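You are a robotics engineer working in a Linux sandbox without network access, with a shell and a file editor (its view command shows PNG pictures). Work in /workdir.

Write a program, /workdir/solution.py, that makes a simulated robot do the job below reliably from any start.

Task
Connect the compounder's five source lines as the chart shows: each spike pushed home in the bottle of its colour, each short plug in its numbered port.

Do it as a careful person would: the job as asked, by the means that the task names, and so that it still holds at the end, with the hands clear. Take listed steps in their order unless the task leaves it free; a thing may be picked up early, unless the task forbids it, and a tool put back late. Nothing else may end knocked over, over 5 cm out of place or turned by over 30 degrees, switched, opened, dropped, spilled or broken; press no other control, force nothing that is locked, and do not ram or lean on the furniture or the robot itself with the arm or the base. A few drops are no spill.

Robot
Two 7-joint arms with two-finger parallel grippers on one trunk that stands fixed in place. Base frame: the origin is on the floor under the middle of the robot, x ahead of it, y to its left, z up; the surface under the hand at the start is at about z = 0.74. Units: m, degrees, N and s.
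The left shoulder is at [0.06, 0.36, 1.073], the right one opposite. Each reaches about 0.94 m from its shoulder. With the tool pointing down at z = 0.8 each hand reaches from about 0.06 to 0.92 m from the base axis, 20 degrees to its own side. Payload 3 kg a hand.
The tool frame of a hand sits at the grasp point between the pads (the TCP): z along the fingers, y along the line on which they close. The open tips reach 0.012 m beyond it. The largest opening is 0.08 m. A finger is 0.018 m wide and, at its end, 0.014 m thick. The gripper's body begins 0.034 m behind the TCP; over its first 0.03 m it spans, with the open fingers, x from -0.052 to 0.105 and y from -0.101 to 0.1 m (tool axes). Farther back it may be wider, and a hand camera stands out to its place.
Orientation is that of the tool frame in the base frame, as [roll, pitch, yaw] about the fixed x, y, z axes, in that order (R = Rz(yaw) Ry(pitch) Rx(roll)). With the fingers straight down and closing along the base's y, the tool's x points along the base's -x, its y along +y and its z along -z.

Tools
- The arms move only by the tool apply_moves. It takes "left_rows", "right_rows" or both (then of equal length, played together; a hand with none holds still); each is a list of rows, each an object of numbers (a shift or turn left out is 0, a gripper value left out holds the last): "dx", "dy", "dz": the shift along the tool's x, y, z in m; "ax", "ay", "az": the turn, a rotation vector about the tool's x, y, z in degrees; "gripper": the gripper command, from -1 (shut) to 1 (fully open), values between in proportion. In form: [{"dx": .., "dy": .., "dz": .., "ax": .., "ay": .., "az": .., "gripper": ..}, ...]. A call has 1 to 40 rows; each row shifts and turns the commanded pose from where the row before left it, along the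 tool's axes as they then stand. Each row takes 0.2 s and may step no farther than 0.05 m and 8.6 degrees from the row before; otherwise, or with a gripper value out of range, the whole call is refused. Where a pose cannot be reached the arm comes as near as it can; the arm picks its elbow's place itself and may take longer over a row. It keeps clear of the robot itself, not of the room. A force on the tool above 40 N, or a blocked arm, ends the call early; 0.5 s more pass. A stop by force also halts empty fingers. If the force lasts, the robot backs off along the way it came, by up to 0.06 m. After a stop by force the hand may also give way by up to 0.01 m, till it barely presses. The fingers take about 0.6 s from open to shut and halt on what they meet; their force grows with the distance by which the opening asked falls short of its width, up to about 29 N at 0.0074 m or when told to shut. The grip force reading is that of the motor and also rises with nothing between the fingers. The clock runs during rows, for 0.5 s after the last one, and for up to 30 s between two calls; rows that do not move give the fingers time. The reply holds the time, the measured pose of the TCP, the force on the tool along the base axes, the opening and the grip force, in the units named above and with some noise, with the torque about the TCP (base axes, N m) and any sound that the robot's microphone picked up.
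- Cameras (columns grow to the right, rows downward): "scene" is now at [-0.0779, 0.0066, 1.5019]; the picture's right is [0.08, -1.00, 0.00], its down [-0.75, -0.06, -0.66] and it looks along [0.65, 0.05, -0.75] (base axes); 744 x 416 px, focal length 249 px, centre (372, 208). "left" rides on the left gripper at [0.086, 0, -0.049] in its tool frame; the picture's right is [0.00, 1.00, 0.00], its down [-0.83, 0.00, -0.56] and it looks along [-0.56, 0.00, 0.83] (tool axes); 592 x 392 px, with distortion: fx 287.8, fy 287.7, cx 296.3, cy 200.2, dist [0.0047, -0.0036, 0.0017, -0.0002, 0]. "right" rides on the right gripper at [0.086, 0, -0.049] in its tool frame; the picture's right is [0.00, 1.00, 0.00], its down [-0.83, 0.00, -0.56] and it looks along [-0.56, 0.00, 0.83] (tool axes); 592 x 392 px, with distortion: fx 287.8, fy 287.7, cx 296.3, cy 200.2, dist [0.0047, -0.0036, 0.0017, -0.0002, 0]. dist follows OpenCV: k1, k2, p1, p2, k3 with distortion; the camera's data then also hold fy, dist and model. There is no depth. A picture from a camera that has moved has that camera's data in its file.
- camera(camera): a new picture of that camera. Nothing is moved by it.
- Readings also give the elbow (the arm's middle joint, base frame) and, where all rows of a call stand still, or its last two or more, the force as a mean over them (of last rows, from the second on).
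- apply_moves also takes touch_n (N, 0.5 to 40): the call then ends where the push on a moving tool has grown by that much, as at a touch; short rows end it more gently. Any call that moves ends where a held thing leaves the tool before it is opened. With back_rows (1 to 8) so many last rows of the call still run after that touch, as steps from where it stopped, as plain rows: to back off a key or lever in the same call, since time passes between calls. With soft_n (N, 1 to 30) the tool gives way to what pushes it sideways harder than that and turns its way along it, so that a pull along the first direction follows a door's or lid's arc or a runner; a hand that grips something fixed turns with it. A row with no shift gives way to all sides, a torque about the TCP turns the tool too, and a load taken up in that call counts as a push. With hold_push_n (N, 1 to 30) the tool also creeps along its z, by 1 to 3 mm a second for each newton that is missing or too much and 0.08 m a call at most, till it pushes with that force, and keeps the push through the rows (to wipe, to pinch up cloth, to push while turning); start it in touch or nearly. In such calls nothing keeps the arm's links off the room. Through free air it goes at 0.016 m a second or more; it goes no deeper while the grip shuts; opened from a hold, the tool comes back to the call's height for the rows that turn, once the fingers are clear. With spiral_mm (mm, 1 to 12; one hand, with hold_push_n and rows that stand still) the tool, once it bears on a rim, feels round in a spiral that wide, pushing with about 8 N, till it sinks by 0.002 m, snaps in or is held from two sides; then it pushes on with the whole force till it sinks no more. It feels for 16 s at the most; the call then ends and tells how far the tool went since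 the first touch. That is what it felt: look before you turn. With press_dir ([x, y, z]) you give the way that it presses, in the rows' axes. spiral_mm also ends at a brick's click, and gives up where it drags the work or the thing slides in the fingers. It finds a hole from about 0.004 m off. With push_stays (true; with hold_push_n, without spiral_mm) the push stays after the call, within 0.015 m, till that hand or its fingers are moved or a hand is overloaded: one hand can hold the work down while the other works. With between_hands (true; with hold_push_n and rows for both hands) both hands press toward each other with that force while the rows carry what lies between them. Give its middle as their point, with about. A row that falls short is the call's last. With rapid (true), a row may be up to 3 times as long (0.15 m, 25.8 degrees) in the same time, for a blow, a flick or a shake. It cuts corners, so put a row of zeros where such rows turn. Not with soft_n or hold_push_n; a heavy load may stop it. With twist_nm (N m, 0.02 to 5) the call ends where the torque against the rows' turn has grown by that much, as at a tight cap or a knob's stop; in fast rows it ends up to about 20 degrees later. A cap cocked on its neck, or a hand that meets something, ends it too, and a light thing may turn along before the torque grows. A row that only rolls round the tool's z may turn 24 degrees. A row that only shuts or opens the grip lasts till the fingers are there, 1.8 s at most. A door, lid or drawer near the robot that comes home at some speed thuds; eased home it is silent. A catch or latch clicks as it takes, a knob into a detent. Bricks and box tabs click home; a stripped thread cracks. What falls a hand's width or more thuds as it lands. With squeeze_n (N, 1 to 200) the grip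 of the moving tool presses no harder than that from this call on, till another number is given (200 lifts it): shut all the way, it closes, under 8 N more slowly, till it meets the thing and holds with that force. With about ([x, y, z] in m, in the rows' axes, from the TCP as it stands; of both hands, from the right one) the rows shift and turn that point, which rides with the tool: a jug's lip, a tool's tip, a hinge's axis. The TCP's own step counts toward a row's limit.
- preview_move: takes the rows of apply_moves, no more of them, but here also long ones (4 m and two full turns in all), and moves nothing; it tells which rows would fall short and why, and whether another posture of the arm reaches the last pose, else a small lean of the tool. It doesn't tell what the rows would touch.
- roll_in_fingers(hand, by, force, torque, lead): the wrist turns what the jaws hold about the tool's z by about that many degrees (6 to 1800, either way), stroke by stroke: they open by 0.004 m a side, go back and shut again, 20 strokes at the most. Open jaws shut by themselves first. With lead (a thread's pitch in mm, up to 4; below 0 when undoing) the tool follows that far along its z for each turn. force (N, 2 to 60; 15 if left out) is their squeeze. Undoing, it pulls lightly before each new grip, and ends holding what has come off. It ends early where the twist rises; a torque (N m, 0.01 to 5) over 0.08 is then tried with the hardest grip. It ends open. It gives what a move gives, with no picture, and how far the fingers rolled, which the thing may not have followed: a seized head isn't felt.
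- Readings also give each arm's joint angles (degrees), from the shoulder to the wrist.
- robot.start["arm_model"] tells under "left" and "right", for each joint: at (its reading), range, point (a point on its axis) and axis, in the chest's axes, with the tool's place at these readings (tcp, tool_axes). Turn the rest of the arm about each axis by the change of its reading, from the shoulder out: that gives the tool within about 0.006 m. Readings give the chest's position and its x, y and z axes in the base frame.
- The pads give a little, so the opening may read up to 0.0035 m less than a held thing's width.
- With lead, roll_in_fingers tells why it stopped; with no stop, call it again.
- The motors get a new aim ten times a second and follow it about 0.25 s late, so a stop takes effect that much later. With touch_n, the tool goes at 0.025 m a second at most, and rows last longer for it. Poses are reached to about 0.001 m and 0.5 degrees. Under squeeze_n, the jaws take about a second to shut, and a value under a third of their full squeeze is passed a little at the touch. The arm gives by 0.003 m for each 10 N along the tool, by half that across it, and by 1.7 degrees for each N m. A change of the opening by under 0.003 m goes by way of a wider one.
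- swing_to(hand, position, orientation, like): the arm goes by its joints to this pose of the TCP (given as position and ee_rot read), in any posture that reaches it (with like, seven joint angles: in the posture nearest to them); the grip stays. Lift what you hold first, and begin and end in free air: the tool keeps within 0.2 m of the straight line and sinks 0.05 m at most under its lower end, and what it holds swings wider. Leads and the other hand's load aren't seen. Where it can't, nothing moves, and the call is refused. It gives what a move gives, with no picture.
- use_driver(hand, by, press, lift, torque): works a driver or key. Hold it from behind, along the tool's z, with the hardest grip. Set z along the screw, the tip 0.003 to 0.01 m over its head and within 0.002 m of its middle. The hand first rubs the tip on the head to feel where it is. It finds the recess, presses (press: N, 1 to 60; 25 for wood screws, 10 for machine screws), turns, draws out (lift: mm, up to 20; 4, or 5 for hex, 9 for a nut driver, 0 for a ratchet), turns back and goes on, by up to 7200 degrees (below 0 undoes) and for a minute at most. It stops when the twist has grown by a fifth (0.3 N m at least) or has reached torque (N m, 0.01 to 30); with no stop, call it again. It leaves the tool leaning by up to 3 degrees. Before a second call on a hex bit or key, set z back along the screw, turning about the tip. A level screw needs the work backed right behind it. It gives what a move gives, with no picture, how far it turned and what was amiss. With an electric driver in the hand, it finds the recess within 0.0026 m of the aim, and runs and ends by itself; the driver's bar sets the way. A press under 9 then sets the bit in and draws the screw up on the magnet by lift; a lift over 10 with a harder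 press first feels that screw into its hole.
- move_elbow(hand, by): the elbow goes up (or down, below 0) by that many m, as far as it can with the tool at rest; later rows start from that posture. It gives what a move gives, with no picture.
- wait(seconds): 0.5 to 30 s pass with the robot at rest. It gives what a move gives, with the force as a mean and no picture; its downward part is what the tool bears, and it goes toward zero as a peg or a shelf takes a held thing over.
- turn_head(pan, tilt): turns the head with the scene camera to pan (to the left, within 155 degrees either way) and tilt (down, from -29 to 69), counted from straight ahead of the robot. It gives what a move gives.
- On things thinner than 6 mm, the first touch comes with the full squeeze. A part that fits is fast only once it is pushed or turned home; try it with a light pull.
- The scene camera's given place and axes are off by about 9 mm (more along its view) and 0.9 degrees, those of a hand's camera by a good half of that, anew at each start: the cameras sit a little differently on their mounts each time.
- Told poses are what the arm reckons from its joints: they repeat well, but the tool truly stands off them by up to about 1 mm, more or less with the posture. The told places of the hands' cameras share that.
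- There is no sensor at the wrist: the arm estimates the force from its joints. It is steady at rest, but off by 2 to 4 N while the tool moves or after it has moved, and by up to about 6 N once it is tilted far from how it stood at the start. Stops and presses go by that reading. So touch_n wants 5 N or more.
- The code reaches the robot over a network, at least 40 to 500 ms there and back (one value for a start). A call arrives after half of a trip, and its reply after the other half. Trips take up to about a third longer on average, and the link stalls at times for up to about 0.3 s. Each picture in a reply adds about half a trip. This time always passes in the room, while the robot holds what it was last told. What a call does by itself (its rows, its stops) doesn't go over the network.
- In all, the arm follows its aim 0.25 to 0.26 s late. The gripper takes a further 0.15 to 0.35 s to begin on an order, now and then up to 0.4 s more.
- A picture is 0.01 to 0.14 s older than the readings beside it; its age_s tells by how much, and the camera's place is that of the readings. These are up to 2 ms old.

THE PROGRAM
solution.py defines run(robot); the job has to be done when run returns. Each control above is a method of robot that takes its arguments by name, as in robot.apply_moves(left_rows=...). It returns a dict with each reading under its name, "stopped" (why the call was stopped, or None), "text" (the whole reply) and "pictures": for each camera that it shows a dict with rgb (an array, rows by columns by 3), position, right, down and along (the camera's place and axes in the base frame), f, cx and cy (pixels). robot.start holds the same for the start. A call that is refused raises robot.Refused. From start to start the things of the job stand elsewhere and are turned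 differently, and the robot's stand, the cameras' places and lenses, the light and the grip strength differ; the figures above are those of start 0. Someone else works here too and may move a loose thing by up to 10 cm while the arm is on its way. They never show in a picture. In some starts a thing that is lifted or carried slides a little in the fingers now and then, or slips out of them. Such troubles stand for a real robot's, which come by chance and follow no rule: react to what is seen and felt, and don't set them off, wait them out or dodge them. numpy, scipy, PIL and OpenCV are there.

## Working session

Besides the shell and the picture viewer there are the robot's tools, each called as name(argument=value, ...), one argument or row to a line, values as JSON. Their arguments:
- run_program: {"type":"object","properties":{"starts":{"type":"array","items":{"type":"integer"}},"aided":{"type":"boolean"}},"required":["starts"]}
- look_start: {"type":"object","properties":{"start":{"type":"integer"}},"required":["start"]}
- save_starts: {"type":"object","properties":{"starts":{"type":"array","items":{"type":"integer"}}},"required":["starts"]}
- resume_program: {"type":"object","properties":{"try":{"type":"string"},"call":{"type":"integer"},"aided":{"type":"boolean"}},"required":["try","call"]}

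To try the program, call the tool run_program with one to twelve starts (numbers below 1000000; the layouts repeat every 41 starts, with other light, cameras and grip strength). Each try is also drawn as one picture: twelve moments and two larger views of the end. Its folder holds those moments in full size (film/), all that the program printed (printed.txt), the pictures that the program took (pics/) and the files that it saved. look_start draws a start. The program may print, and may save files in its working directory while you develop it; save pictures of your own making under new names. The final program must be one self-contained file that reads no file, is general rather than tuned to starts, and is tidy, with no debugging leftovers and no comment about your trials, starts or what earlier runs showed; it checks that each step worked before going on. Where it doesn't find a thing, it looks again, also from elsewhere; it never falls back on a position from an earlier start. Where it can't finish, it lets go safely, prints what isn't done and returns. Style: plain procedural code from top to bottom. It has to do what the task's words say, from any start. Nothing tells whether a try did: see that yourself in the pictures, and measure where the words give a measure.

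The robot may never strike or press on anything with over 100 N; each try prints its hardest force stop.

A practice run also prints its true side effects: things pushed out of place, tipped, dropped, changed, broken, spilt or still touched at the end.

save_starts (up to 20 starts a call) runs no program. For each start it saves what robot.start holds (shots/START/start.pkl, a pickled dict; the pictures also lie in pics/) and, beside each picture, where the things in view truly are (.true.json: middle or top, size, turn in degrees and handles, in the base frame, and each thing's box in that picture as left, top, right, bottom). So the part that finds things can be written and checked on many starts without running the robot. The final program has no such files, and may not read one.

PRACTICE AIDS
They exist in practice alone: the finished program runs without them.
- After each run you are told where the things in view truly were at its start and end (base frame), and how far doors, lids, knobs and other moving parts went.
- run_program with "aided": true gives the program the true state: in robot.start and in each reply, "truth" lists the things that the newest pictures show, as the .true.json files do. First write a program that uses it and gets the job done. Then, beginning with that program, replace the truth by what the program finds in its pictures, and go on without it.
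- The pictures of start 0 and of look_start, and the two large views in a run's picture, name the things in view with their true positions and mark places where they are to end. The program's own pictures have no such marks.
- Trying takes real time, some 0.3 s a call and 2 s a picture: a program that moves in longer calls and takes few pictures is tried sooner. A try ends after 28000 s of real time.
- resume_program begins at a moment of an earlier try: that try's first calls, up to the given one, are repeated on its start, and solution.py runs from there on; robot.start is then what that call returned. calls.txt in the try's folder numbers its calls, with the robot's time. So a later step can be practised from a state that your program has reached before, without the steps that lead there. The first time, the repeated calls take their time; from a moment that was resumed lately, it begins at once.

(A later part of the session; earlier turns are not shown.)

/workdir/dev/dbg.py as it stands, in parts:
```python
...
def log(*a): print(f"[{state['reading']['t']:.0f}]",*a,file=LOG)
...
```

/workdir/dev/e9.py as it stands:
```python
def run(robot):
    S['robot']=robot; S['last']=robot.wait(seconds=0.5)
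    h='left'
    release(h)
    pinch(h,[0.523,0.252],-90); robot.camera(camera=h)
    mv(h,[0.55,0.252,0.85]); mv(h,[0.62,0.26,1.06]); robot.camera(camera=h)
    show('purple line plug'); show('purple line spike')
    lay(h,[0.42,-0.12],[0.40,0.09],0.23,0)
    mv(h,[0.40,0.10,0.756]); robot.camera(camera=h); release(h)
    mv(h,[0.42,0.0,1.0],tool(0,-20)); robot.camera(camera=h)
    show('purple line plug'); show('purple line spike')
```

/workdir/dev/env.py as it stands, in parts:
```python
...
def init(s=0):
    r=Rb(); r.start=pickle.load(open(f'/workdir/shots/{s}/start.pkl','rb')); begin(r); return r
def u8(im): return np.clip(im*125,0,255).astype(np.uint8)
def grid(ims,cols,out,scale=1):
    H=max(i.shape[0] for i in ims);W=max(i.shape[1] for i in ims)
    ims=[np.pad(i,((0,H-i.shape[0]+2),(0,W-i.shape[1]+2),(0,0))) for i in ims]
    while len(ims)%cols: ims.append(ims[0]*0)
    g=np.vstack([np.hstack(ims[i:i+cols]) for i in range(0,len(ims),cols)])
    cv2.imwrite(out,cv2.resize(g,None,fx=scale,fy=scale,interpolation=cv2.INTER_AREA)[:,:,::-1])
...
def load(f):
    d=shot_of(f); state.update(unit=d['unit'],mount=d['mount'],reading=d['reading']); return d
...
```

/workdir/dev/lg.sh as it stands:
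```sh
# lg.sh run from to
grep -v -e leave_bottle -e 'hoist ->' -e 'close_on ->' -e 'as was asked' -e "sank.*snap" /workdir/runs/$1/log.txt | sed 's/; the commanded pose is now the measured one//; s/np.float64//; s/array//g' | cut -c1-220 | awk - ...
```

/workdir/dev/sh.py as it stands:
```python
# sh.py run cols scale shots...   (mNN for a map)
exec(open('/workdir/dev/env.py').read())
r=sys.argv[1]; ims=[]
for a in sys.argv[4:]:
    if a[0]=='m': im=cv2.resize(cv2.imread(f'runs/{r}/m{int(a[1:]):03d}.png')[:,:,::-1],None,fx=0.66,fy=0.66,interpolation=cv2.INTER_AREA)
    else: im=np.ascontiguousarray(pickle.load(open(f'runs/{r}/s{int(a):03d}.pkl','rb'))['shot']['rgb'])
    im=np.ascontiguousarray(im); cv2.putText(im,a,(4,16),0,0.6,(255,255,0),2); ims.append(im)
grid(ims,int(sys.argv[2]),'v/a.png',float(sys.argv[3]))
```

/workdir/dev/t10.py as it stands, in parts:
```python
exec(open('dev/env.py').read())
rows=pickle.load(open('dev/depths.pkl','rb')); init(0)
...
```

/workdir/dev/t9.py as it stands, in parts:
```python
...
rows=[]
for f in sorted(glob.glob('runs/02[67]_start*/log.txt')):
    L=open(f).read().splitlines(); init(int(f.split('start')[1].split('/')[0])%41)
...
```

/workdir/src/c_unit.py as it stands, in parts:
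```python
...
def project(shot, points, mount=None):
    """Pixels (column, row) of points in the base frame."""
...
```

View /workdir/v/a.png

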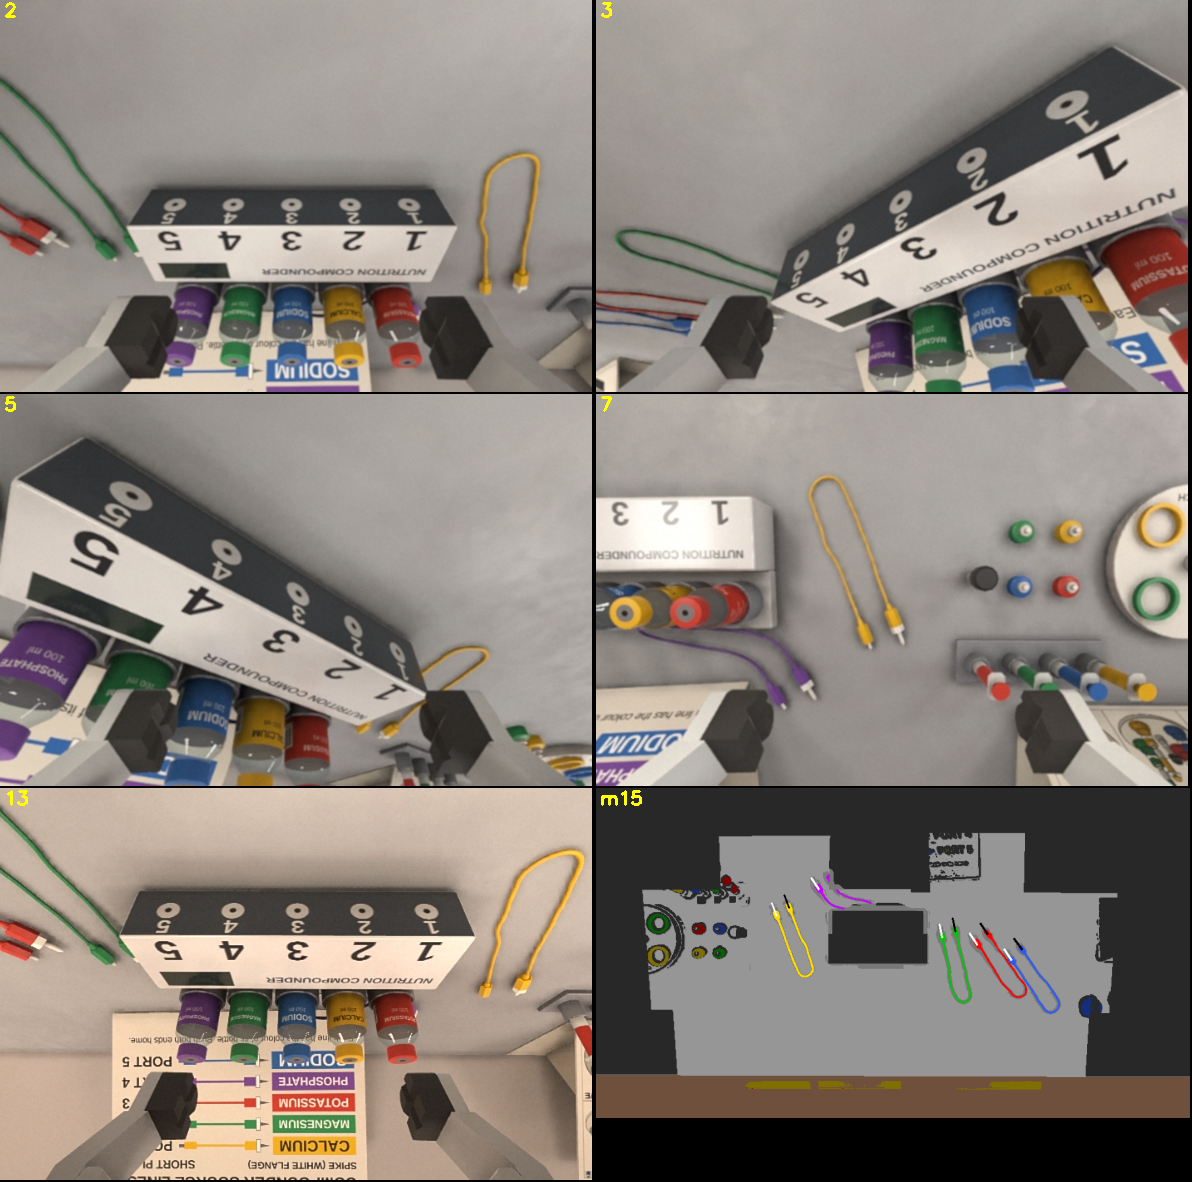

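```bash
cd /workdir && sh dev/lg.sh 033_start56 0 760 | grep -v -e grasp -e closed -e depth -e route | cut -c1-150 | tail -42; python - <<'E'
import cv2,glob
a=cv2.imread('/workdir/runs/033_start56/film/00_0s.png'); print(a.shape)
b=cv2.imread('/workdir/runs/033_start56/film/11_1126s.png')
import numpy as np
h,w=a.shape[:2]
cr=lambda a:cv2.resize(a[int(h*.08):int(h*.55),int(w*.2):int(w*.7)],None,fx=3,fy=3,interpolation=cv2.INTER_CUBIC)
cv2.imwrite('/workdir/v/b.png',np.vstack([cr(a),cr(b)]))
E
```

```text
[391]    elbow left [ 23.   5.  41. 132.  -4.  45. -32.] 2
(51) [407]    housing 0.94 [0. 0.] 0.0
[424]    pushed green spike [-0.0019 -0.0007  0.0013] ['heard: snap'] 5
(53) [452] work_on blue spike
(55) [469]    housing 0.90 [0. 0.] 0.0
[486]    pushed blue spike [-0.0017 -0.0009  0.0019] ['heard: snap'] 6
(57) [514] work_on red spike
[514] shift_line red spike
[520]    elbow left [ 36.  18.  31. 115. -12.  50. -62.] 2
(59) [546] work_on red spike
(61) [567]    housing 0.92 [ 0.7 -0. ] 0.0
[585]    pushed red spike [-0.0027 -0.0008  0.0015] ['heard: snap'] 5
(63) [614] work_on yellow spike
[614] shift_line yellow spike
(65) [641] work_on yellow spike
(67) [655]    housing 0.95 [0. 0.] 0.0
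[674]    pushed yellow spike [-0.0005 -0.0011  0.0014] ['heard: snap'] 6
(69) [702] work_on purple plug
[702] free_line purple
[702]   FAIL in free_line Setback the purple line cannot be taken where it lies [0.436  0.2701 1.0526] [ 12.9  -7.9  -2.3 128.1   5.2  89.3   8.9] 0.0
[702]   SETBACK in g ('purple', 'plug')
[702] tidy_up
[703] check_seats
(70) [705]    housing 0.96 [ 0.7 -0. ] 0.0
[705] survey_table
(71) (72) (73) (74) [724] work_on purple plug
[724] shift_line purple plug
[724]   FAIL in shift_line Setback the purple line cannot be taken where it lies [ 0.4    -0.1762  1.0559] [ 13.8  -9.7   8.5 129.7  12.   88.1  18.4]
[724]   SETBACK in g ('purple', 'plug')
[724] tidy_up
[726] check_seats
(75) [729]    housing 0.95 [ 0.7 -0. ] 0.0
[729] survey_table
(76) (77) (78) (79) [746] work_on purple plug
[746] free_line purple
[746]   FAIL in free_line Setback the purple line cannot be taken where it lies [0.3994 0.2657 1.0535] [ 11.3 -13.9   0.6 134.3   6.3  89.2  10. ] 0.0
[746]   SETBACK in g ('purple', 'plug')
[746] tidy_up
[748] check_seats
(80) [750]    housing 0.97 [ 0.7 -0. ] 0.0
[750] survey_table
(81) (82) 
(400, 640, 3)
```

View /workdir/v/b.png

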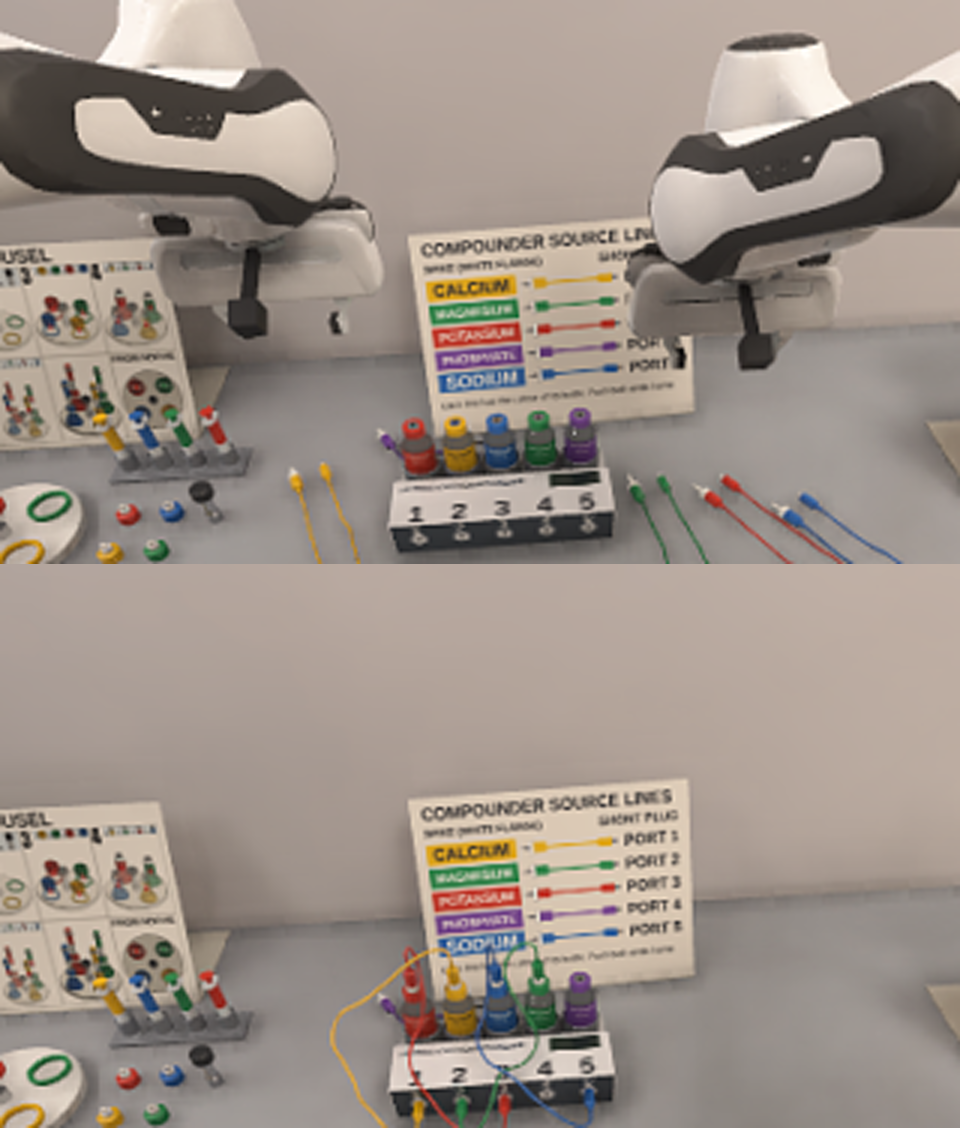

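```bash
cd /workdir && sh dev/lg.sh 033_start60 560 1000| grep -v -e grasp -e closed -e elbow| cut -c1-150; python - <<'E'
exec(open('dev/env.py').read())
init(0)
ims=[]
for n in (58,59,62,63,66,67,68):
    d=load(f'runs/033_start60/s{n:03d}.pkl'); s=d['shot']
    c=project(s,np.array([0.741,-0.13,0.872])).astype(int); im=np.pad(u8(s['image']),((80,80),(80,80),(0,0)))
    c=np.clip(c,0,[591,391])
    im=cv2.resize(im[c[1]+20:c[1]+140,c[0]+30:c[0]+130],None,fx=3,fy=3,interpolation=cv2.INTER_CUBIC); cv2.putText(im,str(n),(3,20),0,0.7,(255,255,0),2); ims.append(im)
    print(n,[(t['centre'],t.get('tilt'),t['name']) for t in d['truth'] if t['name'] in('purple line spike','phosphate bottle')])
grid(ims,4,'v/a.png')
E
```

```text
(50) [561]    housing 0.91 [0.8 1.5] -0.5
(51) [569]    depth 13.0 [([-14.2,   1.2,  14.8])] 0.0132
[578]    pushed blue spike [ 0.0013 -0.0003 -0.0009] ['heard: snap'] 5
(52) [605] work_on red spike
(54) [623]    housing 0.96 [0.8 1.5] -0.5
(55) [631]    depth 3.8 [([-15.2,   1.8,   5.7])] 0.0153
[640]    pushed red spike [0.0018 0.0002 0.0014] ['heard: snap'] 5
(56) [667] work_on purple spike
(58) [688]    housing 0.85 [0.  1.5] -0.5
(59) [696]    depth 0.0 [([-14.1,   0.9,   1.3])] 0.0138
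[705]    ! row 3 (right hand): it sank and bears again, or is held from two sides [] [ 0.7492 -0.129   0.8897] [2.1, -5.2, 2.0]
[711] press_afresh right [ 0.7473 -0.1291  0.885 ]
[734]    pushed purple spike [-0.0015 -0.0004  0.0013] [] 33
(60) [761] work_on green spike
(62) [791]    housing 0.93 [ 1.5 -0. ] -0.5
(63) [800]    depth 2.5 [([-12.5,   0.5,   2.5])] 0.0149
[808]    pushed green spike [-0.0007 -0.0003  0.0005] ['heard: snap'] 5
(64) [836] work_on yellow spike
(66) [853]    housing 0.93 [0.8 0.7] -0.5
(67) [862]    depth 6.2 [([-11.5,   0.2,   5.9])] 0.0154
[872]    pushed yellow spike [-0.0017 -0.0004  0.0021] ['heard: snap'] 6
[898] check_seats
(68) [899]    housing 0.95 [1.5 0.7] -0.5
58 [([0.521, -0.085, 0.96], 101, 'purple line spike')]
59 [([0.629, -0.12, 0.932], 1, 'purple line spike'), ([0.748, -0.13, 0.814], 0, 'phosphate bottle')]
62 [([0.746, -0.132, 0.875], 1, 'purple line spike')]
63 [([0.746, -0.132, 0.875], 1, 'purple line spike')]
66 [([0.741, -0.129, 0.876], 4, 'purple line spike')]
67 [([0.741, -0.129, 0.876], 4, 'purple line spike')]
68 [([0.741, -0.13, 0.876], 4, 'purple line spike')]
```

View /workdir/v/a.png

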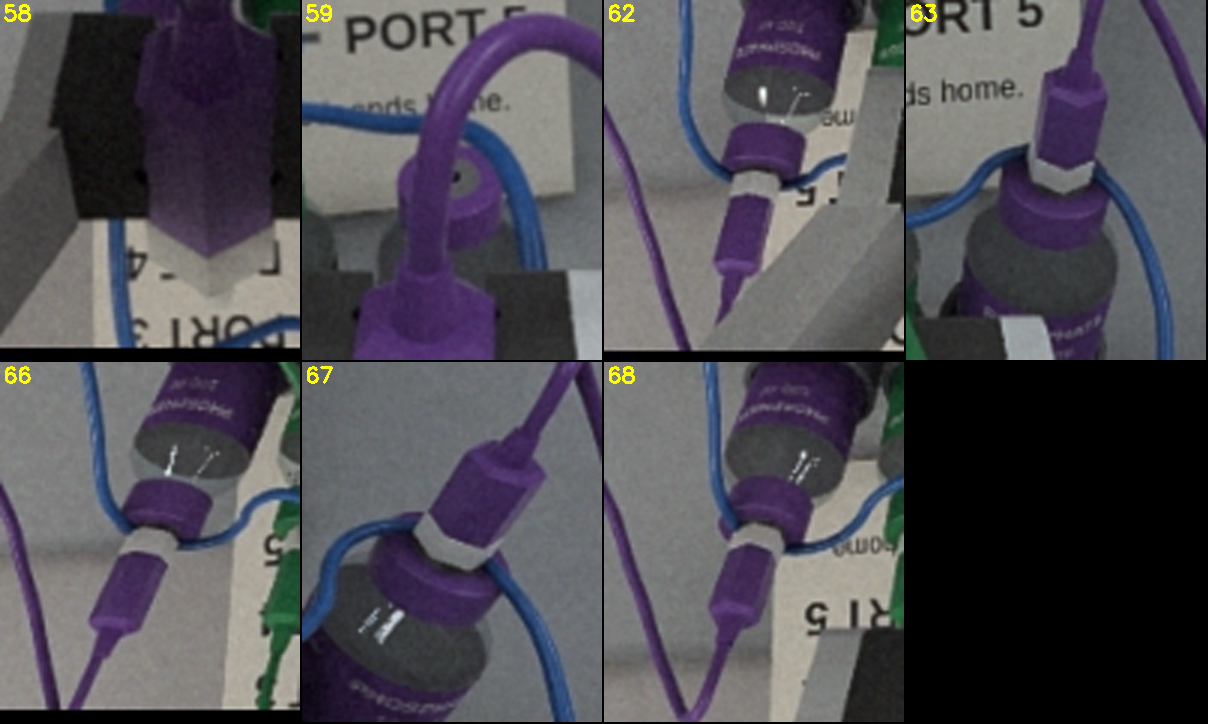

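```bash
cd /workdir && cat dev/restore.py; cat dev/e19.py; sh dev/lg.sh 033_start52 0 500 | grep -v -e closed -e elbow -e depth | cut -c1-150; python - <<'E'
import pickle,glob
last=None
for f in sorted(glob.glob('runs/033_start52/s*.pkl')):
    d=pickle.load(open(f,'rb'))
    for t in d['truth'] or []:
        if 'knob' in t['name']:
            k=(tuple(t['centre']),t.get('tilt'))
            if k!=last: print(f[-7:-4],round(d['reading']['t']),t['name'],k,t['size'])
            last=k
E
```

```text
def restore(robot,lay,pk):
    st=pickle.load(open(f'/workdir/shots/{lay}/start.pkl','rb'))
    class R: start=st
    begin(R); state['robot']=robot; state['reading']=robot.start
    d=pickle.load(open(pk,'rb')); state.update(unit=d['unit'],mount=d['mount'],seated=d['seated'],hand=d['shot']['camera'],bottles=['red','yellow','blue','green','purple'])
    state['units']={h:d['unit'] for h in HANDS}
    return d
def setup(robot):
    if robot.start['t']<1000: lay,pk,hand,colour,dep=0,'027_start41/s061','right','yellow',0.007
    else: lay,pk,hand,colour,dep=7,'027_start48/s125','left','blue',0.0075
    restore(robot,lay,f'/workdir/runs/{pk}.pkl'); state['chart']=['yellow','green','red','purple','blue']; state['held']='spike'; state['hand']=hand
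    w=HANDS[hand=='left']
    yaw=bearing(pose(hand)[1][:,2]); tgt=at_height((cap_of(colour)+port_of(colour))/2,0.87); tgt[0]-=0.02
    fly(w,np.array([0.55,tgt[1]+0.45*SIDE[w],1.05]),-90.*SIDE[w],tilt=30.,width=0.08)
    look_at(w,tgt,0.3,-90.*SIDE[w],54.)
    def side(tag): log(tag,pose(hand)[0],state['reading'][hand+'_force']); take(w)
    return hand,colour,dep,yaw,side
def run(robot):
    hand,colour,dep,yaw,side=setup(robot)
    ahead, level = toward(yaw), level_tool(yaw)
    move(hand, cap_of(colour) - 0.12 * ahead + 0.08 * UP, level)
    cap = cap_of(colour) - dep * ahead
    move(hand, cap + 0.06 * UP, level)
    slide(hand, cap + (TIP["spike"] + 0.003) * UP, level, step=0.004, touch_n=10.0)
    push_home(hand, colour, "spike", cap + HOME["spike"] * UP); side('in')
    global follow
    f0=follow
    def follow(h,P,O,*a,**k):
        if len(P)==40:
            for i in range(0,40,10): f0(h,P[i:i+10],O[i:i+10]); side('roll')
            return True
        r=f0(h,P,O,*a,**k); side(f'move {r}'); return r
    leave_bottle(hand,colour); side('end')
(9) (10) (11) (12) (13) (14) (15) [58] work_on green plug
[58] shift_line green plug
(16) [68]    grasp right [ 0.4716 -0.248 ] 105 0.022 
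[77]    cable_route -> (([ 0.41  , -0.26  ,  1.0679]), ([ 0.6379, -0.26  ,  0.77  ]), (90.0))
(17) [94] work_on green plug
(18) [104]    grasp right [ 0.4436 -0.3115] -178 0.023 err -0.7 -0.2 0 z 0.747 tilt 90
[110]    route [ 0.3161 -0.1565  1.22  ] 424.0 spike at [ 0.3074 -0.1745]
[137]    pushed green plug [ 0.0008 -0.0003 -0.0014] ['heard: snap'] 7
(20) (21) [145]    landed [-0.001  0.05 ] 7 graspable
[145] work_on red plug
[145] shift_line red plug
(22) [152]    grasp right [ 0.5423 -0.4239] 105 0.022 
[161]    cable_route -> (([ 0.5183, -0.4698,  1.0644]), ([ 0.5572, -0.2488,  0.77  ]), (170.0))
(23) [182] work_on red plug
(24) [189]    grasp right [ 0.5644 -0.455 ] -98 0.023 err -0.1 0.4 0 z 0.747 tilt 91
[195]    route [ 0.4175 -0.2941  1.22  ] 439.0 spike at [ 0.4137 -0.3137]
[222]    pushed red plug [ 0.0001 -0.0001 -0.0013] ['heard: snap'] 5
(26) (27) [230]    landed [-0.029  0.017] 11 graspable
[230] work_on purple plug
[230] shift_line purple plug
(28) [242]    grasp left [0.4931 0.1905] 270 0.022 
[251]    cable_route -> (([0.45  , 0.24  , 1.0658]), ([0.6758, 0.24  , 0.77  ]), (270.0))
(29) [268] work_on purple plug
(30) [277]    grasp left [0.4773 0.1972] -178 0.023 err -1.4 -1.1 0 z 0.747 tilt 91
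[283]    route [0.3235 0.1057 1.22  ] 304.0 spike at [0.3123 0.1222]
[308]    pushed purple plug [ 0.0033 -0.0005 -0.0016] ['heard: snap'] 4
(32) (33) [315]    landed [0.017 0.009] 12 graspable
[315] work_on blue plug
[315] shift_line blue plug
(34) [327]    grasp right [ 0.6525 -0.4115] 105 0.022 
[336]    cable_route -> (([ 0.6694, -0.3966,  1.0637]), ([ 0.4592, -0.4731,  0.77  ]), (110.0))
(35) [354] work_on blue plug
(36) [358]    grasp right [ 0.655  -0.4562] 20 0.023 err 0.6 -0.0 -0 z 0.746 tilt 90
[365]    route [ 0.466  -0.4535  1.22  ] 439.0 spike at [ 0.4622 -0.4731]
[388]    pushed blue plug [ 0.0006 -0.0001 -0.0013] ['heard: snap'] 5
(38) (39) [396]    landed [-0.005 -0.005] 9 graspable
[396] work_on yellow plug
[396] shift_line yellow plug
[396]   FAIL in shift_line Setback the yellow line cannot be taken where it lies [ 0.6732 -0.457   1.0535] [-12.1  37.    7.   65.3  -7.1 108.   -5.7]
[396]   SETBACK in g ('yellow', 'plug')
[396] tidy_up
[398] check_seats
(40) [401]    housing 0.99 [ 0.8 -0. ] 0.0
[401] survey_table
(41) (42) (43) (44) [420] work_on yellow plug
[420] shift_line yellow plug
[420]   FAIL in shift_line Setback the yellow line cannot be taken where it lies [0.3998 0.1941 1.0538] [-12.8 -12.3  31.7 130.7  14.7  89.3  12.6] 0.
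[420]   SETBACK in g ('yellow', 'plug')
[420] tidy_up
[423] check_seats
(45) [425]    housing 0.98 [ 0.8 -0. ] 0.0
[425] survey_table
(46) (47) (48) (49) [444] work_on yellow plug
[444] shift_line yellow plug
[444]   FAIL in shift_line Setback the yellow line cannot be taken where it lies [ 0.4008 -0.2456  1.055 ] [  1.2 -13.3  12.4 133.2   9.3  89.5  10.1]
[444]   SETBACK in g ('yellow', 'plug')
[444] tidy_up
[446] check_seats
(50) [448]    housing 0.99 [0. 0.] 0.0
[448] survey_table
(51) (52) (53) (54) [468] work_on yellow plug
[468] shift_line yellow plug
[468]   FAIL in shift_line Setback the yellow line cannot be taken where it lies [0.3991 0.1961 1.0524] [-17.8 -13.1  36.2 130.9  15.5  89.5  11.1] 0.
[468]   SETBACK in g ('yellow', 'plug')
[468] tidy_up
[471] check_seats
(55) [474]    housing 0.99 [0. 0.] 0.0
[474] survey_table
(56) (57) (58) (59) [494] work_on yellow plug
[494] shift_line yellow plug
028 242 carrying knob ((0.66, 0.41, 0.773), 0) [0.03, 0.03, 0.066]
061 540 carrying knob ((0.689, 0.398, 0.753), 83) [0.03, 0.03, 0.066]
```

```bash
cd /workdir && sh dev/lg.sh 033_start52 490 620 | grep -v -e elbow -e depth | cut -c1-150; python dev/sh.py 033_start52 2 1 7 58 m59 60 m60 61 2>&1; ls runs/033_start52/m05* runs/033_start52/m06*
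```

```text
(58) (59) [494] work_on yellow plug
[494] shift_line yellow plug
(60) [505]    grasp left [0.6866 0.3391] 105 0.044 
[516]    closed 0.0027 0.7532
[516]    cable_route -> (([0.35  , 0.28  , 1.2375]), ([0.7475, 0.28  , 0.77  ]), (90.0))
(61) (62) [543] work_on yellow plug
[543] shift_line yellow plug
(63) [549]    grasp left [0.5744 0.3601] 60 0.022 
[558]    closed 0.0024 0.7535
[558]    cable_route -> (([0.545 , 0.2313, 1.1425]), ([0.3937, 0.4933, 0.77  ]), (390.0))
(64) [578] work_on yellow plug
(65) [585]    grasp left [0.5265 0.3089] -80 0.023 err 0.2 1.7 0 z 0.749 tilt 98
[592]    closed 0.0133 0.7534
[592]    route [0.3579 0.2996 1.22  ] 289.0 spike at [0.3514 0.3185]
[618]    pushed yellow plug [-0.0004 -0.0006  0.0001] ['heard: snap'] 8
runs/033_start52/m051.png
runs/033_start52/m052.png
runs/033_start52/m053.png
runs/033_start52/m054.png
runs/033_start52/m056.png
runs/033_start52/m057.png
runs/033_start52/m058.png
runs/033_start52/m059.png
runs/033_start52/m060.png
runs/033_start52/m061.png
runs/033_start52/m062.png
runs/033_start52/m063.png
runs/033_start52/m064.png
runs/033_start52/m065.png
runs/033_start52/m067.png
runs/033_start52/m068.png
runs/033_start52/m069.png
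```

View /workdir/v/a.png

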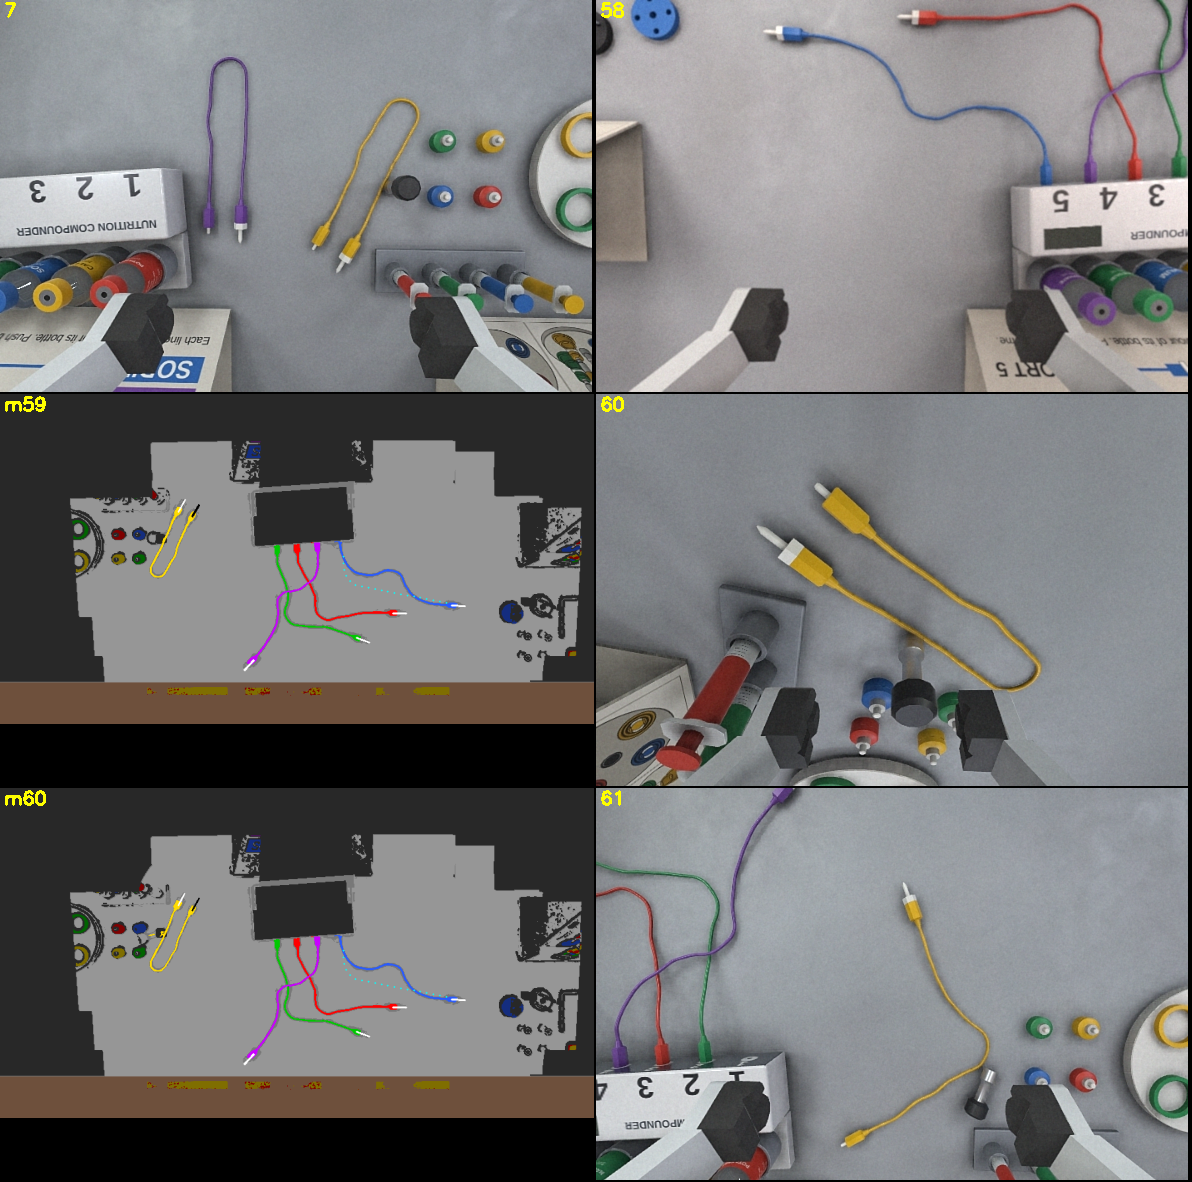

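```bash
cd /workdir && sh dev/lg.sh 033_start57 | grep -v -e elbow -e depth -e closed -e housing -e "  route" | cut -c1-140 | sed 's/cable_route ->//' | head -150
```

```text
(10) (11) (12) (13) (14) (15) (16) [69] work_on yellow plug
(17) [84]    grasp left [0.71   0.4048] -10 0.023 err -0.0 -0.3 0 z 0.746 tilt 90
[117]    pushed yellow plug [-0.0006 -0.0007 -0.0009] ['heard: snap'] 6
(19) (20) [126]    landed [-0.044 -0.01 ] -13 graspable
[126] work_on red plug
[126] shift_line red plug
(21) [139]    grasp right [ 0.661 -0.184] 90 0.022 
[149]     (([ 0.43  , -0.14  ,  1.0613]), ([ 0.6513, -0.14  ,  0.77  ]), (90.0))
(22) (23) [172] work_on red plug
(24) [181]    grasp right [ 0.45   -0.1852] -178 0.023 err 0.0 0.5 0 z 0.747 tilt 91
[215]    pushed red plug [ 0.0003  0.0003 -0.001 ] ['heard: snap'] 5
(26) (27) [225]    landed [-0.011  0.047] 11 graspable
[225] work_on purple plug
[225] shift_line purple plug
(28) [236]    grasp left [0.5211 0.3975] 90 0.022 
[246]     (([0.5617, 0.4102, 1.0645]), ([0.5228, 0.6312, 0.77  ]), (370.0))
(29) (30) [268] work_on purple plug
(31) [275]    grasp left [0.5098 0.4346] -78 0.023 err -0.7 0.2 0 z 0.746 tilt 90
[307]    pushed purple plug [ 0.0002 -0.0005 -0.0013] ['heard: snap'] 6
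(33) (34) [316]    landed [ 0.001 -0.042] -3 graspable
[316] work_on blue plug
[316] shift_line blue plug
(35) [328]    grasp right [ 0.557 -0.244] 90 0.022 
[338]     (([ 0.55  , -0.2   ,  1.0695]), ([ 0.7795, -0.2   ,  0.77  ]), (90.0))
(36) [356] work_on blue plug
(37) [366]    grasp right [ 0.5816 -0.2467] -176 0.023 err 0.3 0.0 0 z 0.747 tilt 91
[400]    pushed blue plug [ 0.0012  0.0003 -0.0011] ['heard: snap'] 5
(39) (40) [408]    landed [-0.03   0.012] 9 graspable
[408] work_on green plug
[408] free_line green
(41) [419]    grasp right [ 0.804 -0.09 ] 105 0.042 
[429]    ! row 1 (right hand): the force on the tool passed its limit at 40 N (the readings are from  [] [ 0.8035 -0.0893  0.7528] [-0.6, -1
[431]    freeing_goal -> [ 0.6331 -0.2799  0.784 ]
(42) (43) [455] check_seats
[459] work_on green plug
[459] shift_line green plug
(45) [465]    grasp right [ 0.6115 -0.1115] 75 0.022 
[476]     (([ 0.5417, -0.2098,  1.0775]), ([0.5005, 0.0241, 0.77  ]), (370.0))
(46) [497] work_on green plug
[497] shift_line green plug
(47) [504]    grasp right [ 0.4714 -0.0145] 90 0.022 
[514]     (([ 0.5417, -0.2098,  1.1354]), ([0.4904, 0.0811, 0.77  ]), (370.0))
(48) [534] work_on green plug
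[534] shift_line green plug
(49) [550]    grasp left [0.483 0.067] 60 0.022 
[561]     (([0.415 , 0.7087, 1.1608]), ([0.5754, 0.4308, 0.77  ]), (30.0))
(51) [596] work_on green plug
[596] shift_line green plug
(52) [603]    grasp left [0.6326 0.4736] 60 0.022 
[614]     (([0.395 , 0.7687, 1.092 ]), ([0.521 , 0.5504, 0.77  ]), (30.0))
(53) (54) [639] work_on green plug
(55) [647]    grasp left [0.3878 0.6429] 136 0.023 err -0.7 -0.5 0 z 0.746 tilt 90
[684]    pushed green plug [ 0.0001 -0.0005  0.001 ] ['heard: snap'] 6
(57) (58) [694]    landed [0.024 0.06 ] 37 NOT graspable
[694] work_on blue spike
(59) [703]    grasp left [ 0.4104 -0.2226] -100 0.025 err -0.4 -1.0 0 z 0.748 tilt 91
[734]    pushed blue spike [-0.002   0.0002  0.0005] ['heard: snap'] 6
(62) [788] work_on purple spike
(63) [803]    grasp right [0.393  0.3176] 98 0.025 err 0.5 -0.3 0 z 0.747 tilt 90
[849]    !  ['heard: snap'] [0.7619 0.021  0.8862] [-5.7, -10.2, 24.7]
[851]    pushed purple spike [ 0.0008 -0.0036  0.0022] ['heard: snap'] 23
(66) [913] work_on red spike
(67) [929]    grasp left [ 0.3908 -0.0722] -102 0.025 err -0.9 -0.9 -0 z 0.747 tilt 90
[961]    pushed red spike [0.0009 0.0002 0.0007] ['heard: snap'] 6
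(70) [1022] work_on green spike
[1022] shift_line green spike
(71) [1028]    grasp left [0.4746 0.4986] 285 0.022 
[1038]     (([0.5183, 0.4898, 0.8905]), ([0.527 , 0.4401, 0.77  ]), (280.0))
(72) [1052] work_on green spike
[1052] shift_line green spike
(73) [1055]    grasp left [0.527 0.477] 330 0.022 
[1066]     (([0.5183, 0.4898, 0.8966]), ([0.5281, 0.4341, 0.77  ]), (280.0))
(74) [1079] work_on green spike
[1079] shift_line green spike
(75) [1083]    grasp left [0.5286 0.4712] 330 0.022 
[1093]     (([0.5383, 0.4898, 0.8999]), ([0.5487, 0.4308, 0.77  ]), (280.0))
(76) [1108] work_on green spike
[1108] shift_line green spike
(77) [1112]    grasp left [0.5505 0.4664] 330 0.022 
[1123]     (([0.5583, 0.4698, 0.9032]), ([0.5692, 0.4076, 0.77  ]), (280.0))
(78) [1136] work_on green spike
[1136] shift_line green spike
(79) [1140]    grasp left [0.587 0.447] 330 0.022 
[1151]     (([0.5583, 0.4698, 0.8996]), ([0.5686, 0.4111, 0.77  ]), (280.0))
(80) [1164] work_on green spike
[1164] shift_line green spike
(81) [1170]    grasp left [0.5574 0.4457] 315 0.022 
[1180]     (([0.5583, 0.4698, 0.8974]), ([0.5682, 0.4133, 0.77  ]), (280.0))
(82) [1194] work_on green spike
[1194] shift_line green spike
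(83) [1197]    grasp left [0.573 0.437] 330 0.022 
[1208]     (([0.5583, 0.4698, 0.9119]), ([0.5707, 0.399 , 0.77  ]), (280.0))
(84) [1222] work_on green spike
[1222] shift_line green spike
(85) [1225]    grasp left [0.584 0.446] 330 0.022 
[1236]     (([0.5583, 0.4698, 0.898 ]), ([0.5683, 0.4127, 0.77  ]), (280.0))
(86) [1249] work_on green spike
[1249] shift_line green spike
(87) [1253]    grasp left [0.5727 0.4408] 330 0.022 
[1263]     (([0.5583, 0.4698, 0.895 ]), ([0.5678, 0.4157, 0.77  ]), (280.0))
(88) [1277] work_on green spike
[1277] shift_line green spike
(89) [1280]    grasp left [0.5754 0.4397] 330 0.022 
[1291]     (([0.5583, 0.4698, 0.8994]), ([0.5686, 0.4114, 0.77  ]), (280.0))
(90) [1304] work_on green spike
[1304] shift_line green spike
(91) [1308]    grasp left [0.5832 0.4497] 330 0.022 
[1319]     (([0.5583, 0.4698, 0.8935]), ([0.5676, 0.4171, 0.77  ]), (280.0))
(92) [1332] work_on green spike
[1332] shift_line green spike
(93) [1336]    grasp left [0.5809 0.4527] 330 0.022 
[1346]     (([0.5583, 0.4698, 0.8972]), ([0.5682, 0.4136, 0.77  ]), (280.0))
(94) [1359] work_on green spike
[1359] shift_line green spike
(95) [1369]    grasp left [0.5543 0.4422] 315 0.022 
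[1379]     (([0.5583, 0.4698, 0.8952]), ([0.5679, 0.4155, 0.77  ]), (280.0))
(96) [1392] work_on green spike
[1392] shift_line green spike
(97) [1395]    grasp left [0.586 0.448] 330 0.022 
[1406]     (([0.5583, 0.4698, 0.8959]), ([0.568 , 0.4148, 0.77  ]), (280.0))
(98) [1420] work_on green spike
[1420] shift_line green spike
(99) [1423]    grasp left [0.5694 0.4437] 330 0.022 
[1433]     (([0.5583, 0.4698, 0.8971]), ([0.5682, 0.4136, 0.77  ]), (280.0))
(100) [1447] work_on green spike
[1447] shift_line green spike
(101) [1450]    grasp left [0.5886 0.4443] 330 0.022 
[1461]     (([0.5583, 0.4698, 0.9008]), ([0.5688, 0.4099, 0.77  ]), (280.0))
(102) [1475] work_on green spike
[1475] shift_line green spike
(103) [1478]    grasp left [0.585 0.447] 330 0.022 
[1488]     (([0.5583, 0.4698, 0.8968]), ([0.5681, 0.4139, 0.77  ]), (280.0))
(104) [1502] work_on green spike
[1502] shift_line green spike
(105) [1505]    grasp left [0.5832 0.4486] 330 0.022 
[1516]     (([0.5583, 0.4698, 0.8931]), ([0.5675, 0.4176, 0.77  ]), (280.0))
(106) [1529] work_on green spike
[1529] shift_line green spike
(107) [1538]    grasp left [0.562 0.444] 315 0.022 
[1548]     (([0.5583, 0.4698, 0.8952]), ([0.5679, 0.4155, 0.77  ]), (280.0))
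(108) [1561] work_on green spike
[1561] shift_line green spike
(109) [1564]    grasp left [0.5709 0.4405] 330 0.022 
[1575]     (([0.5583, 0.4698, 0.9035]), ([0.5693, 0.4073, 0.77  ]), (280.0))
(110) [1589] work_on green spike
[1589] shift_line green spike
(111) [1593]    grasp left [0.585 0.445] 330 0.022 
[1604]     (([0.5583, 0.4698, 0.898 ]), ([0.5683, 0.4127, 0.77  ]), (280.0))
(112) [1617] work_on green spike
[1617] shift_line green spike
```

```bash
cd /workdir && sh dev/lg.sh 033_start57 1850 2100| grep -v -e elbow -e closed -e housing -e "  route" | cut -c1-140 | sed 's/cable_route ->//' | tail -22; python dev/sh.py 033_start57 2 1 m46 m48 m51 m58 m77 77
```

```text
[1855]     (([0.5583, 0.4698, 0.8943]), ([0.5677, 0.4164, 0.77  ]), (280.0))
(130) [1868] work_on green spike
(131) [1882]    grasp left [0.499  0.4547] 174 0.025 err -0.1 -0.0 -0 z 0.747 tilt 90
(133) [1906]    depth 8.2 [([-11.6,  -0.2,   8.5])] 0.0154
[1916]    pushed green spike [-0.0008  0.0005  0.001 ] ['heard: snap'] 6
(134) [1957] work_on yellow spike
(135) [1964]    grasp left [0.4244 0.526 ] 104 0.025 err -0.4 -0.3 0 z 0.747 tilt 90
(137) [1985]    depth 6.5 [([-11.5,   0.4,   6.1])] 0.0154
[1995]    pushed yellow spike [-0.0027 -0.0003  0.0007] ['heard: snap'] 6
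[2045] check_seats
```

View /workdir/v/a.png

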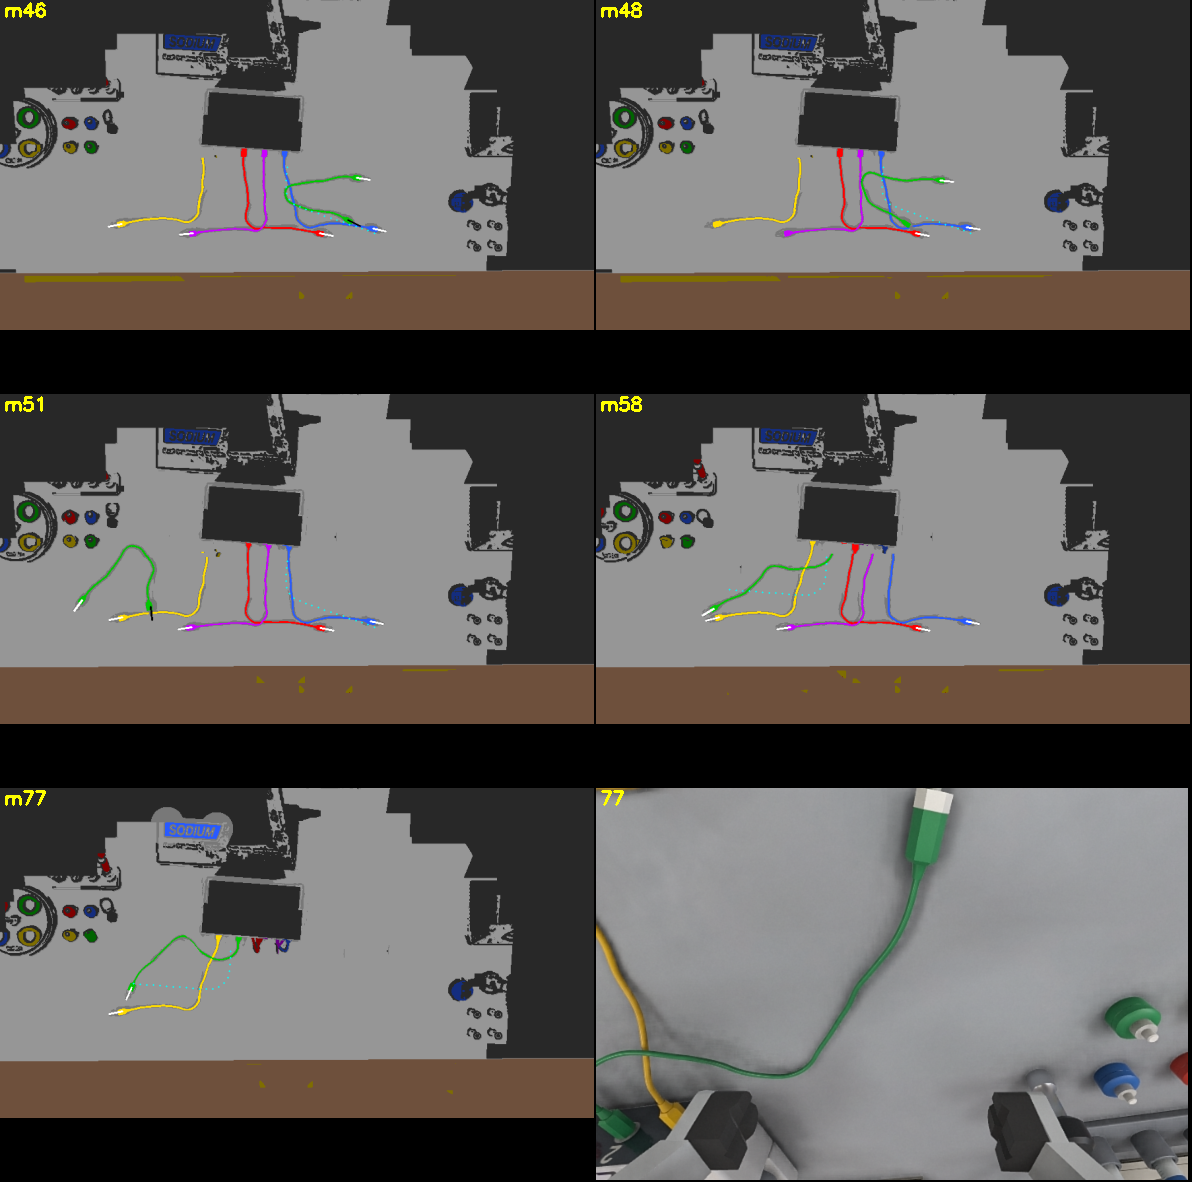

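```bash
cd /workdir && cat > dev/t11.py <<'E'
exec(open('dev/env.py').read())
import re
init(0); rows=[]
for f in sorted(glob.glob('runs/02[67]_start*/log.txt')+glob.glob('runs/033_start*/log.txt')):
    L=open(f).read().splitlines()
    for i,l in enumerate(L):
        if '   depth' in l:
            w=[x for x in L[:i] if 'work_on' in x and 'FAIL' not in x][-1].split(); n=int([x for x in L[:i] if '  shot' in x][-1].split()[2])
            if w[3]!='spike': continue
            j=next(k for k in range(i,len(L)) if 'pushed' in L[k] or 'FAIL' in L[k])
            txt=' '.join(L[i:j+1])
            rows.append(dict(run=f.split('/')[1],n=n,colour=w[2],sank='sank' in txt,afresh='afresh' in txt,dur=L[j].split()[-1],end=L[j]))
pickle.dump(rows,open('dev/spikes.pkl','wb'))
print(len(rows))
ims=[]
for r in rows:
    if r['sank'] or r['afresh'] or 'FAIL' in r['end'] or int(r['dur'])>9:
        print(r); d=load(f"runs/{r['run']}/s{r['n']:03d}.pkl"); im=u8(d['shot']['image'])[130:392,140:460].copy()
        cv2.putText(im,f"{r['run'][:3]}/{r['run'][9:]} {r['n']} {r['colour']}",(3,14),0,0.5,(255,255,0),2); ims.append(im)
grid(ims,4,'v/a.png')
E
python dev/t11.py | cut -c1-200
```

```text
118
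{'run': '026_start1', 'n': 64, 'colour': 'yellow', 'sank': False, 'afresh': False, 'dur': '16', 'end': "[777]    pushed yellow spike [0.0014 0.0031 0.0053] ['heard: snap'] 16"}
{'run': '026_start16', 'n': 57, 'colour': 'blue', 'sank': False, 'afresh': False, 'dur': '13', 'end': "[603]    pushed blue spike [-0.0038 -0.002   0.0035] ['heard: snap'] 13"}
{'run': '026_start3', 'n': 57, 'colour': 'green', 'sank': True, 'afresh': False, 'dur': '9', 'end': "[615]    pushed green spike [-0.0031  0.0003  0.0047] ['heard: snap'] 9"}
{'run': '027_start45', 'n': 65, 'colour': 'yellow', 'sank': True, 'afresh': False, 'dur': '8', 'end': "[674]    pushed yellow spike [-0.0012 -0.0001  0.0016] ['heard: snap'] 8"}
{'run': '027_start47', 'n': 58, 'colour': 'yellow', 'sank': False, 'afresh': False, 'dur': '12', 'end': "[628]    pushed yellow spike [-0.0018 -0.0018  0.004 ] ['heard: snap'] 12"}
{'run': '027_start47', 'n': 67, 'colour': 'blue', 'sank': False, 'afresh': False, 'dur': '16', 'end': "[728]    pushed blue spike [-0.0021 -0.0011  0.0032] ['heard: snap'] 16"}
{'run': '027_start48', 'n': 91, 'colour': 'red', 'sank': False, 'afresh': False, 'dur': '12', 'end': "[861]    pushed red spike [-0.0033 -0.0016  0.0038] ['heard: snap'] 12"}
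{'run': '027_start48', 'n': 125, 'colour': 'blue', 'sank': False, 'afresh': False, 'dur': '13', 'end': "[1223]    pushed blue spike [-0.0019 -0.0009  0.004 ] ['heard: snap'] 13"}
{'run': '027_start51', 'n': 55, 'colour': 'green', 'sank': False, 'afresh': False, 'dur': '23', 'end': "[654]    pushed green spike [ 0.0008 -0.0001  0.0004] ['heard: snap'] 23"}
{'run': '027_start51', 'n': 68, 'colour': 'red', 'sank': True, 'afresh': False, 'dur': '9', 'end': "[840]    pushed red spike [ 0.0002 -0.0003  0.0008] ['heard: snap'] 9"}
{'run': '027_start52', 'n': 87, 'colour': 'yellow', 'sank': True, 'afresh': False, 'dur': '10', 'end': "[946]    pushed yellow spike [-0.001  -0.0002  0.0029] ['heard: snap'] 10"}
{'run': '033_start52', 'n': 83, 'colour': 'green', 'sank': True, 'afresh': False, 'dur': '8', 'end': "[863]    pushed green spike [0.001  0.0019 0.0009] ['heard: snap'] 8"}
{'run': '033_start53', 'n': 53, 'colour': 'red', 'sank': False, 'afresh': True, 'dur': '40', 'end': "[676]    pushed red spike [-0.0038 -0.0003  0.0028] ['heard: snap'] 40"}
{'run': '033_start54', 'n': 59, 'colour': 'green', 'sank': True, 'afresh': True, 'dur': '29', 'end': "[743]    pushed green spike [-0.0056  0.0004  0.0011] ['heard: snap'] 29"}
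{'run': '033_start55', 'n': 53, 'colour': 'purple', 'sank': True, 'afresh': False, 'dur': '8', 'end': "[636]    pushed purple spike [-0.0023  0.001   0.0024] ['heard: snap'] 8"}
{'run': '033_start55', 'n': 61, 'colour': 'yellow', 'sank': True, 'afresh': True, 'dur': '33', 'end': '[807]    pushed yellow spike [-0.0102 -0.0002 -0.0002] [] 33'}
{'run': '033_start57', 'n': 65, 'colour': 'purple', 'sank': False, 'afresh': False, 'dur': '23', 'end': "[851]    pushed purple spike [ 0.0008 -0.0036  0.0022] ['heard: snap'] 23"}
{'run': '033_start59', 'n': 54, 'colour': 'green', 'sank': False, 'afresh': False, 'dur': '13', 'end': "[652]    pushed green spike [-0.0028 -0.0031  0.0022] ['heard: snap'] 13"}
{'run': '033_start59', 'n': 58, 'colour': 'red', 'sank': False, 'afresh': False, 'dur': '11', 'end': "[724]    pushed red spike [-0.0016 -0.0035  0.0005] ['heard: snap'] 11"}
{'run': '033_start60', 'n': 59, 'colour': 'purple', 'sank': True, 'afresh': True, 'dur': '33', 'end': '[734]    pushed purple spike [-0.0015 -0.0004  0.0013] [] 33'}
```

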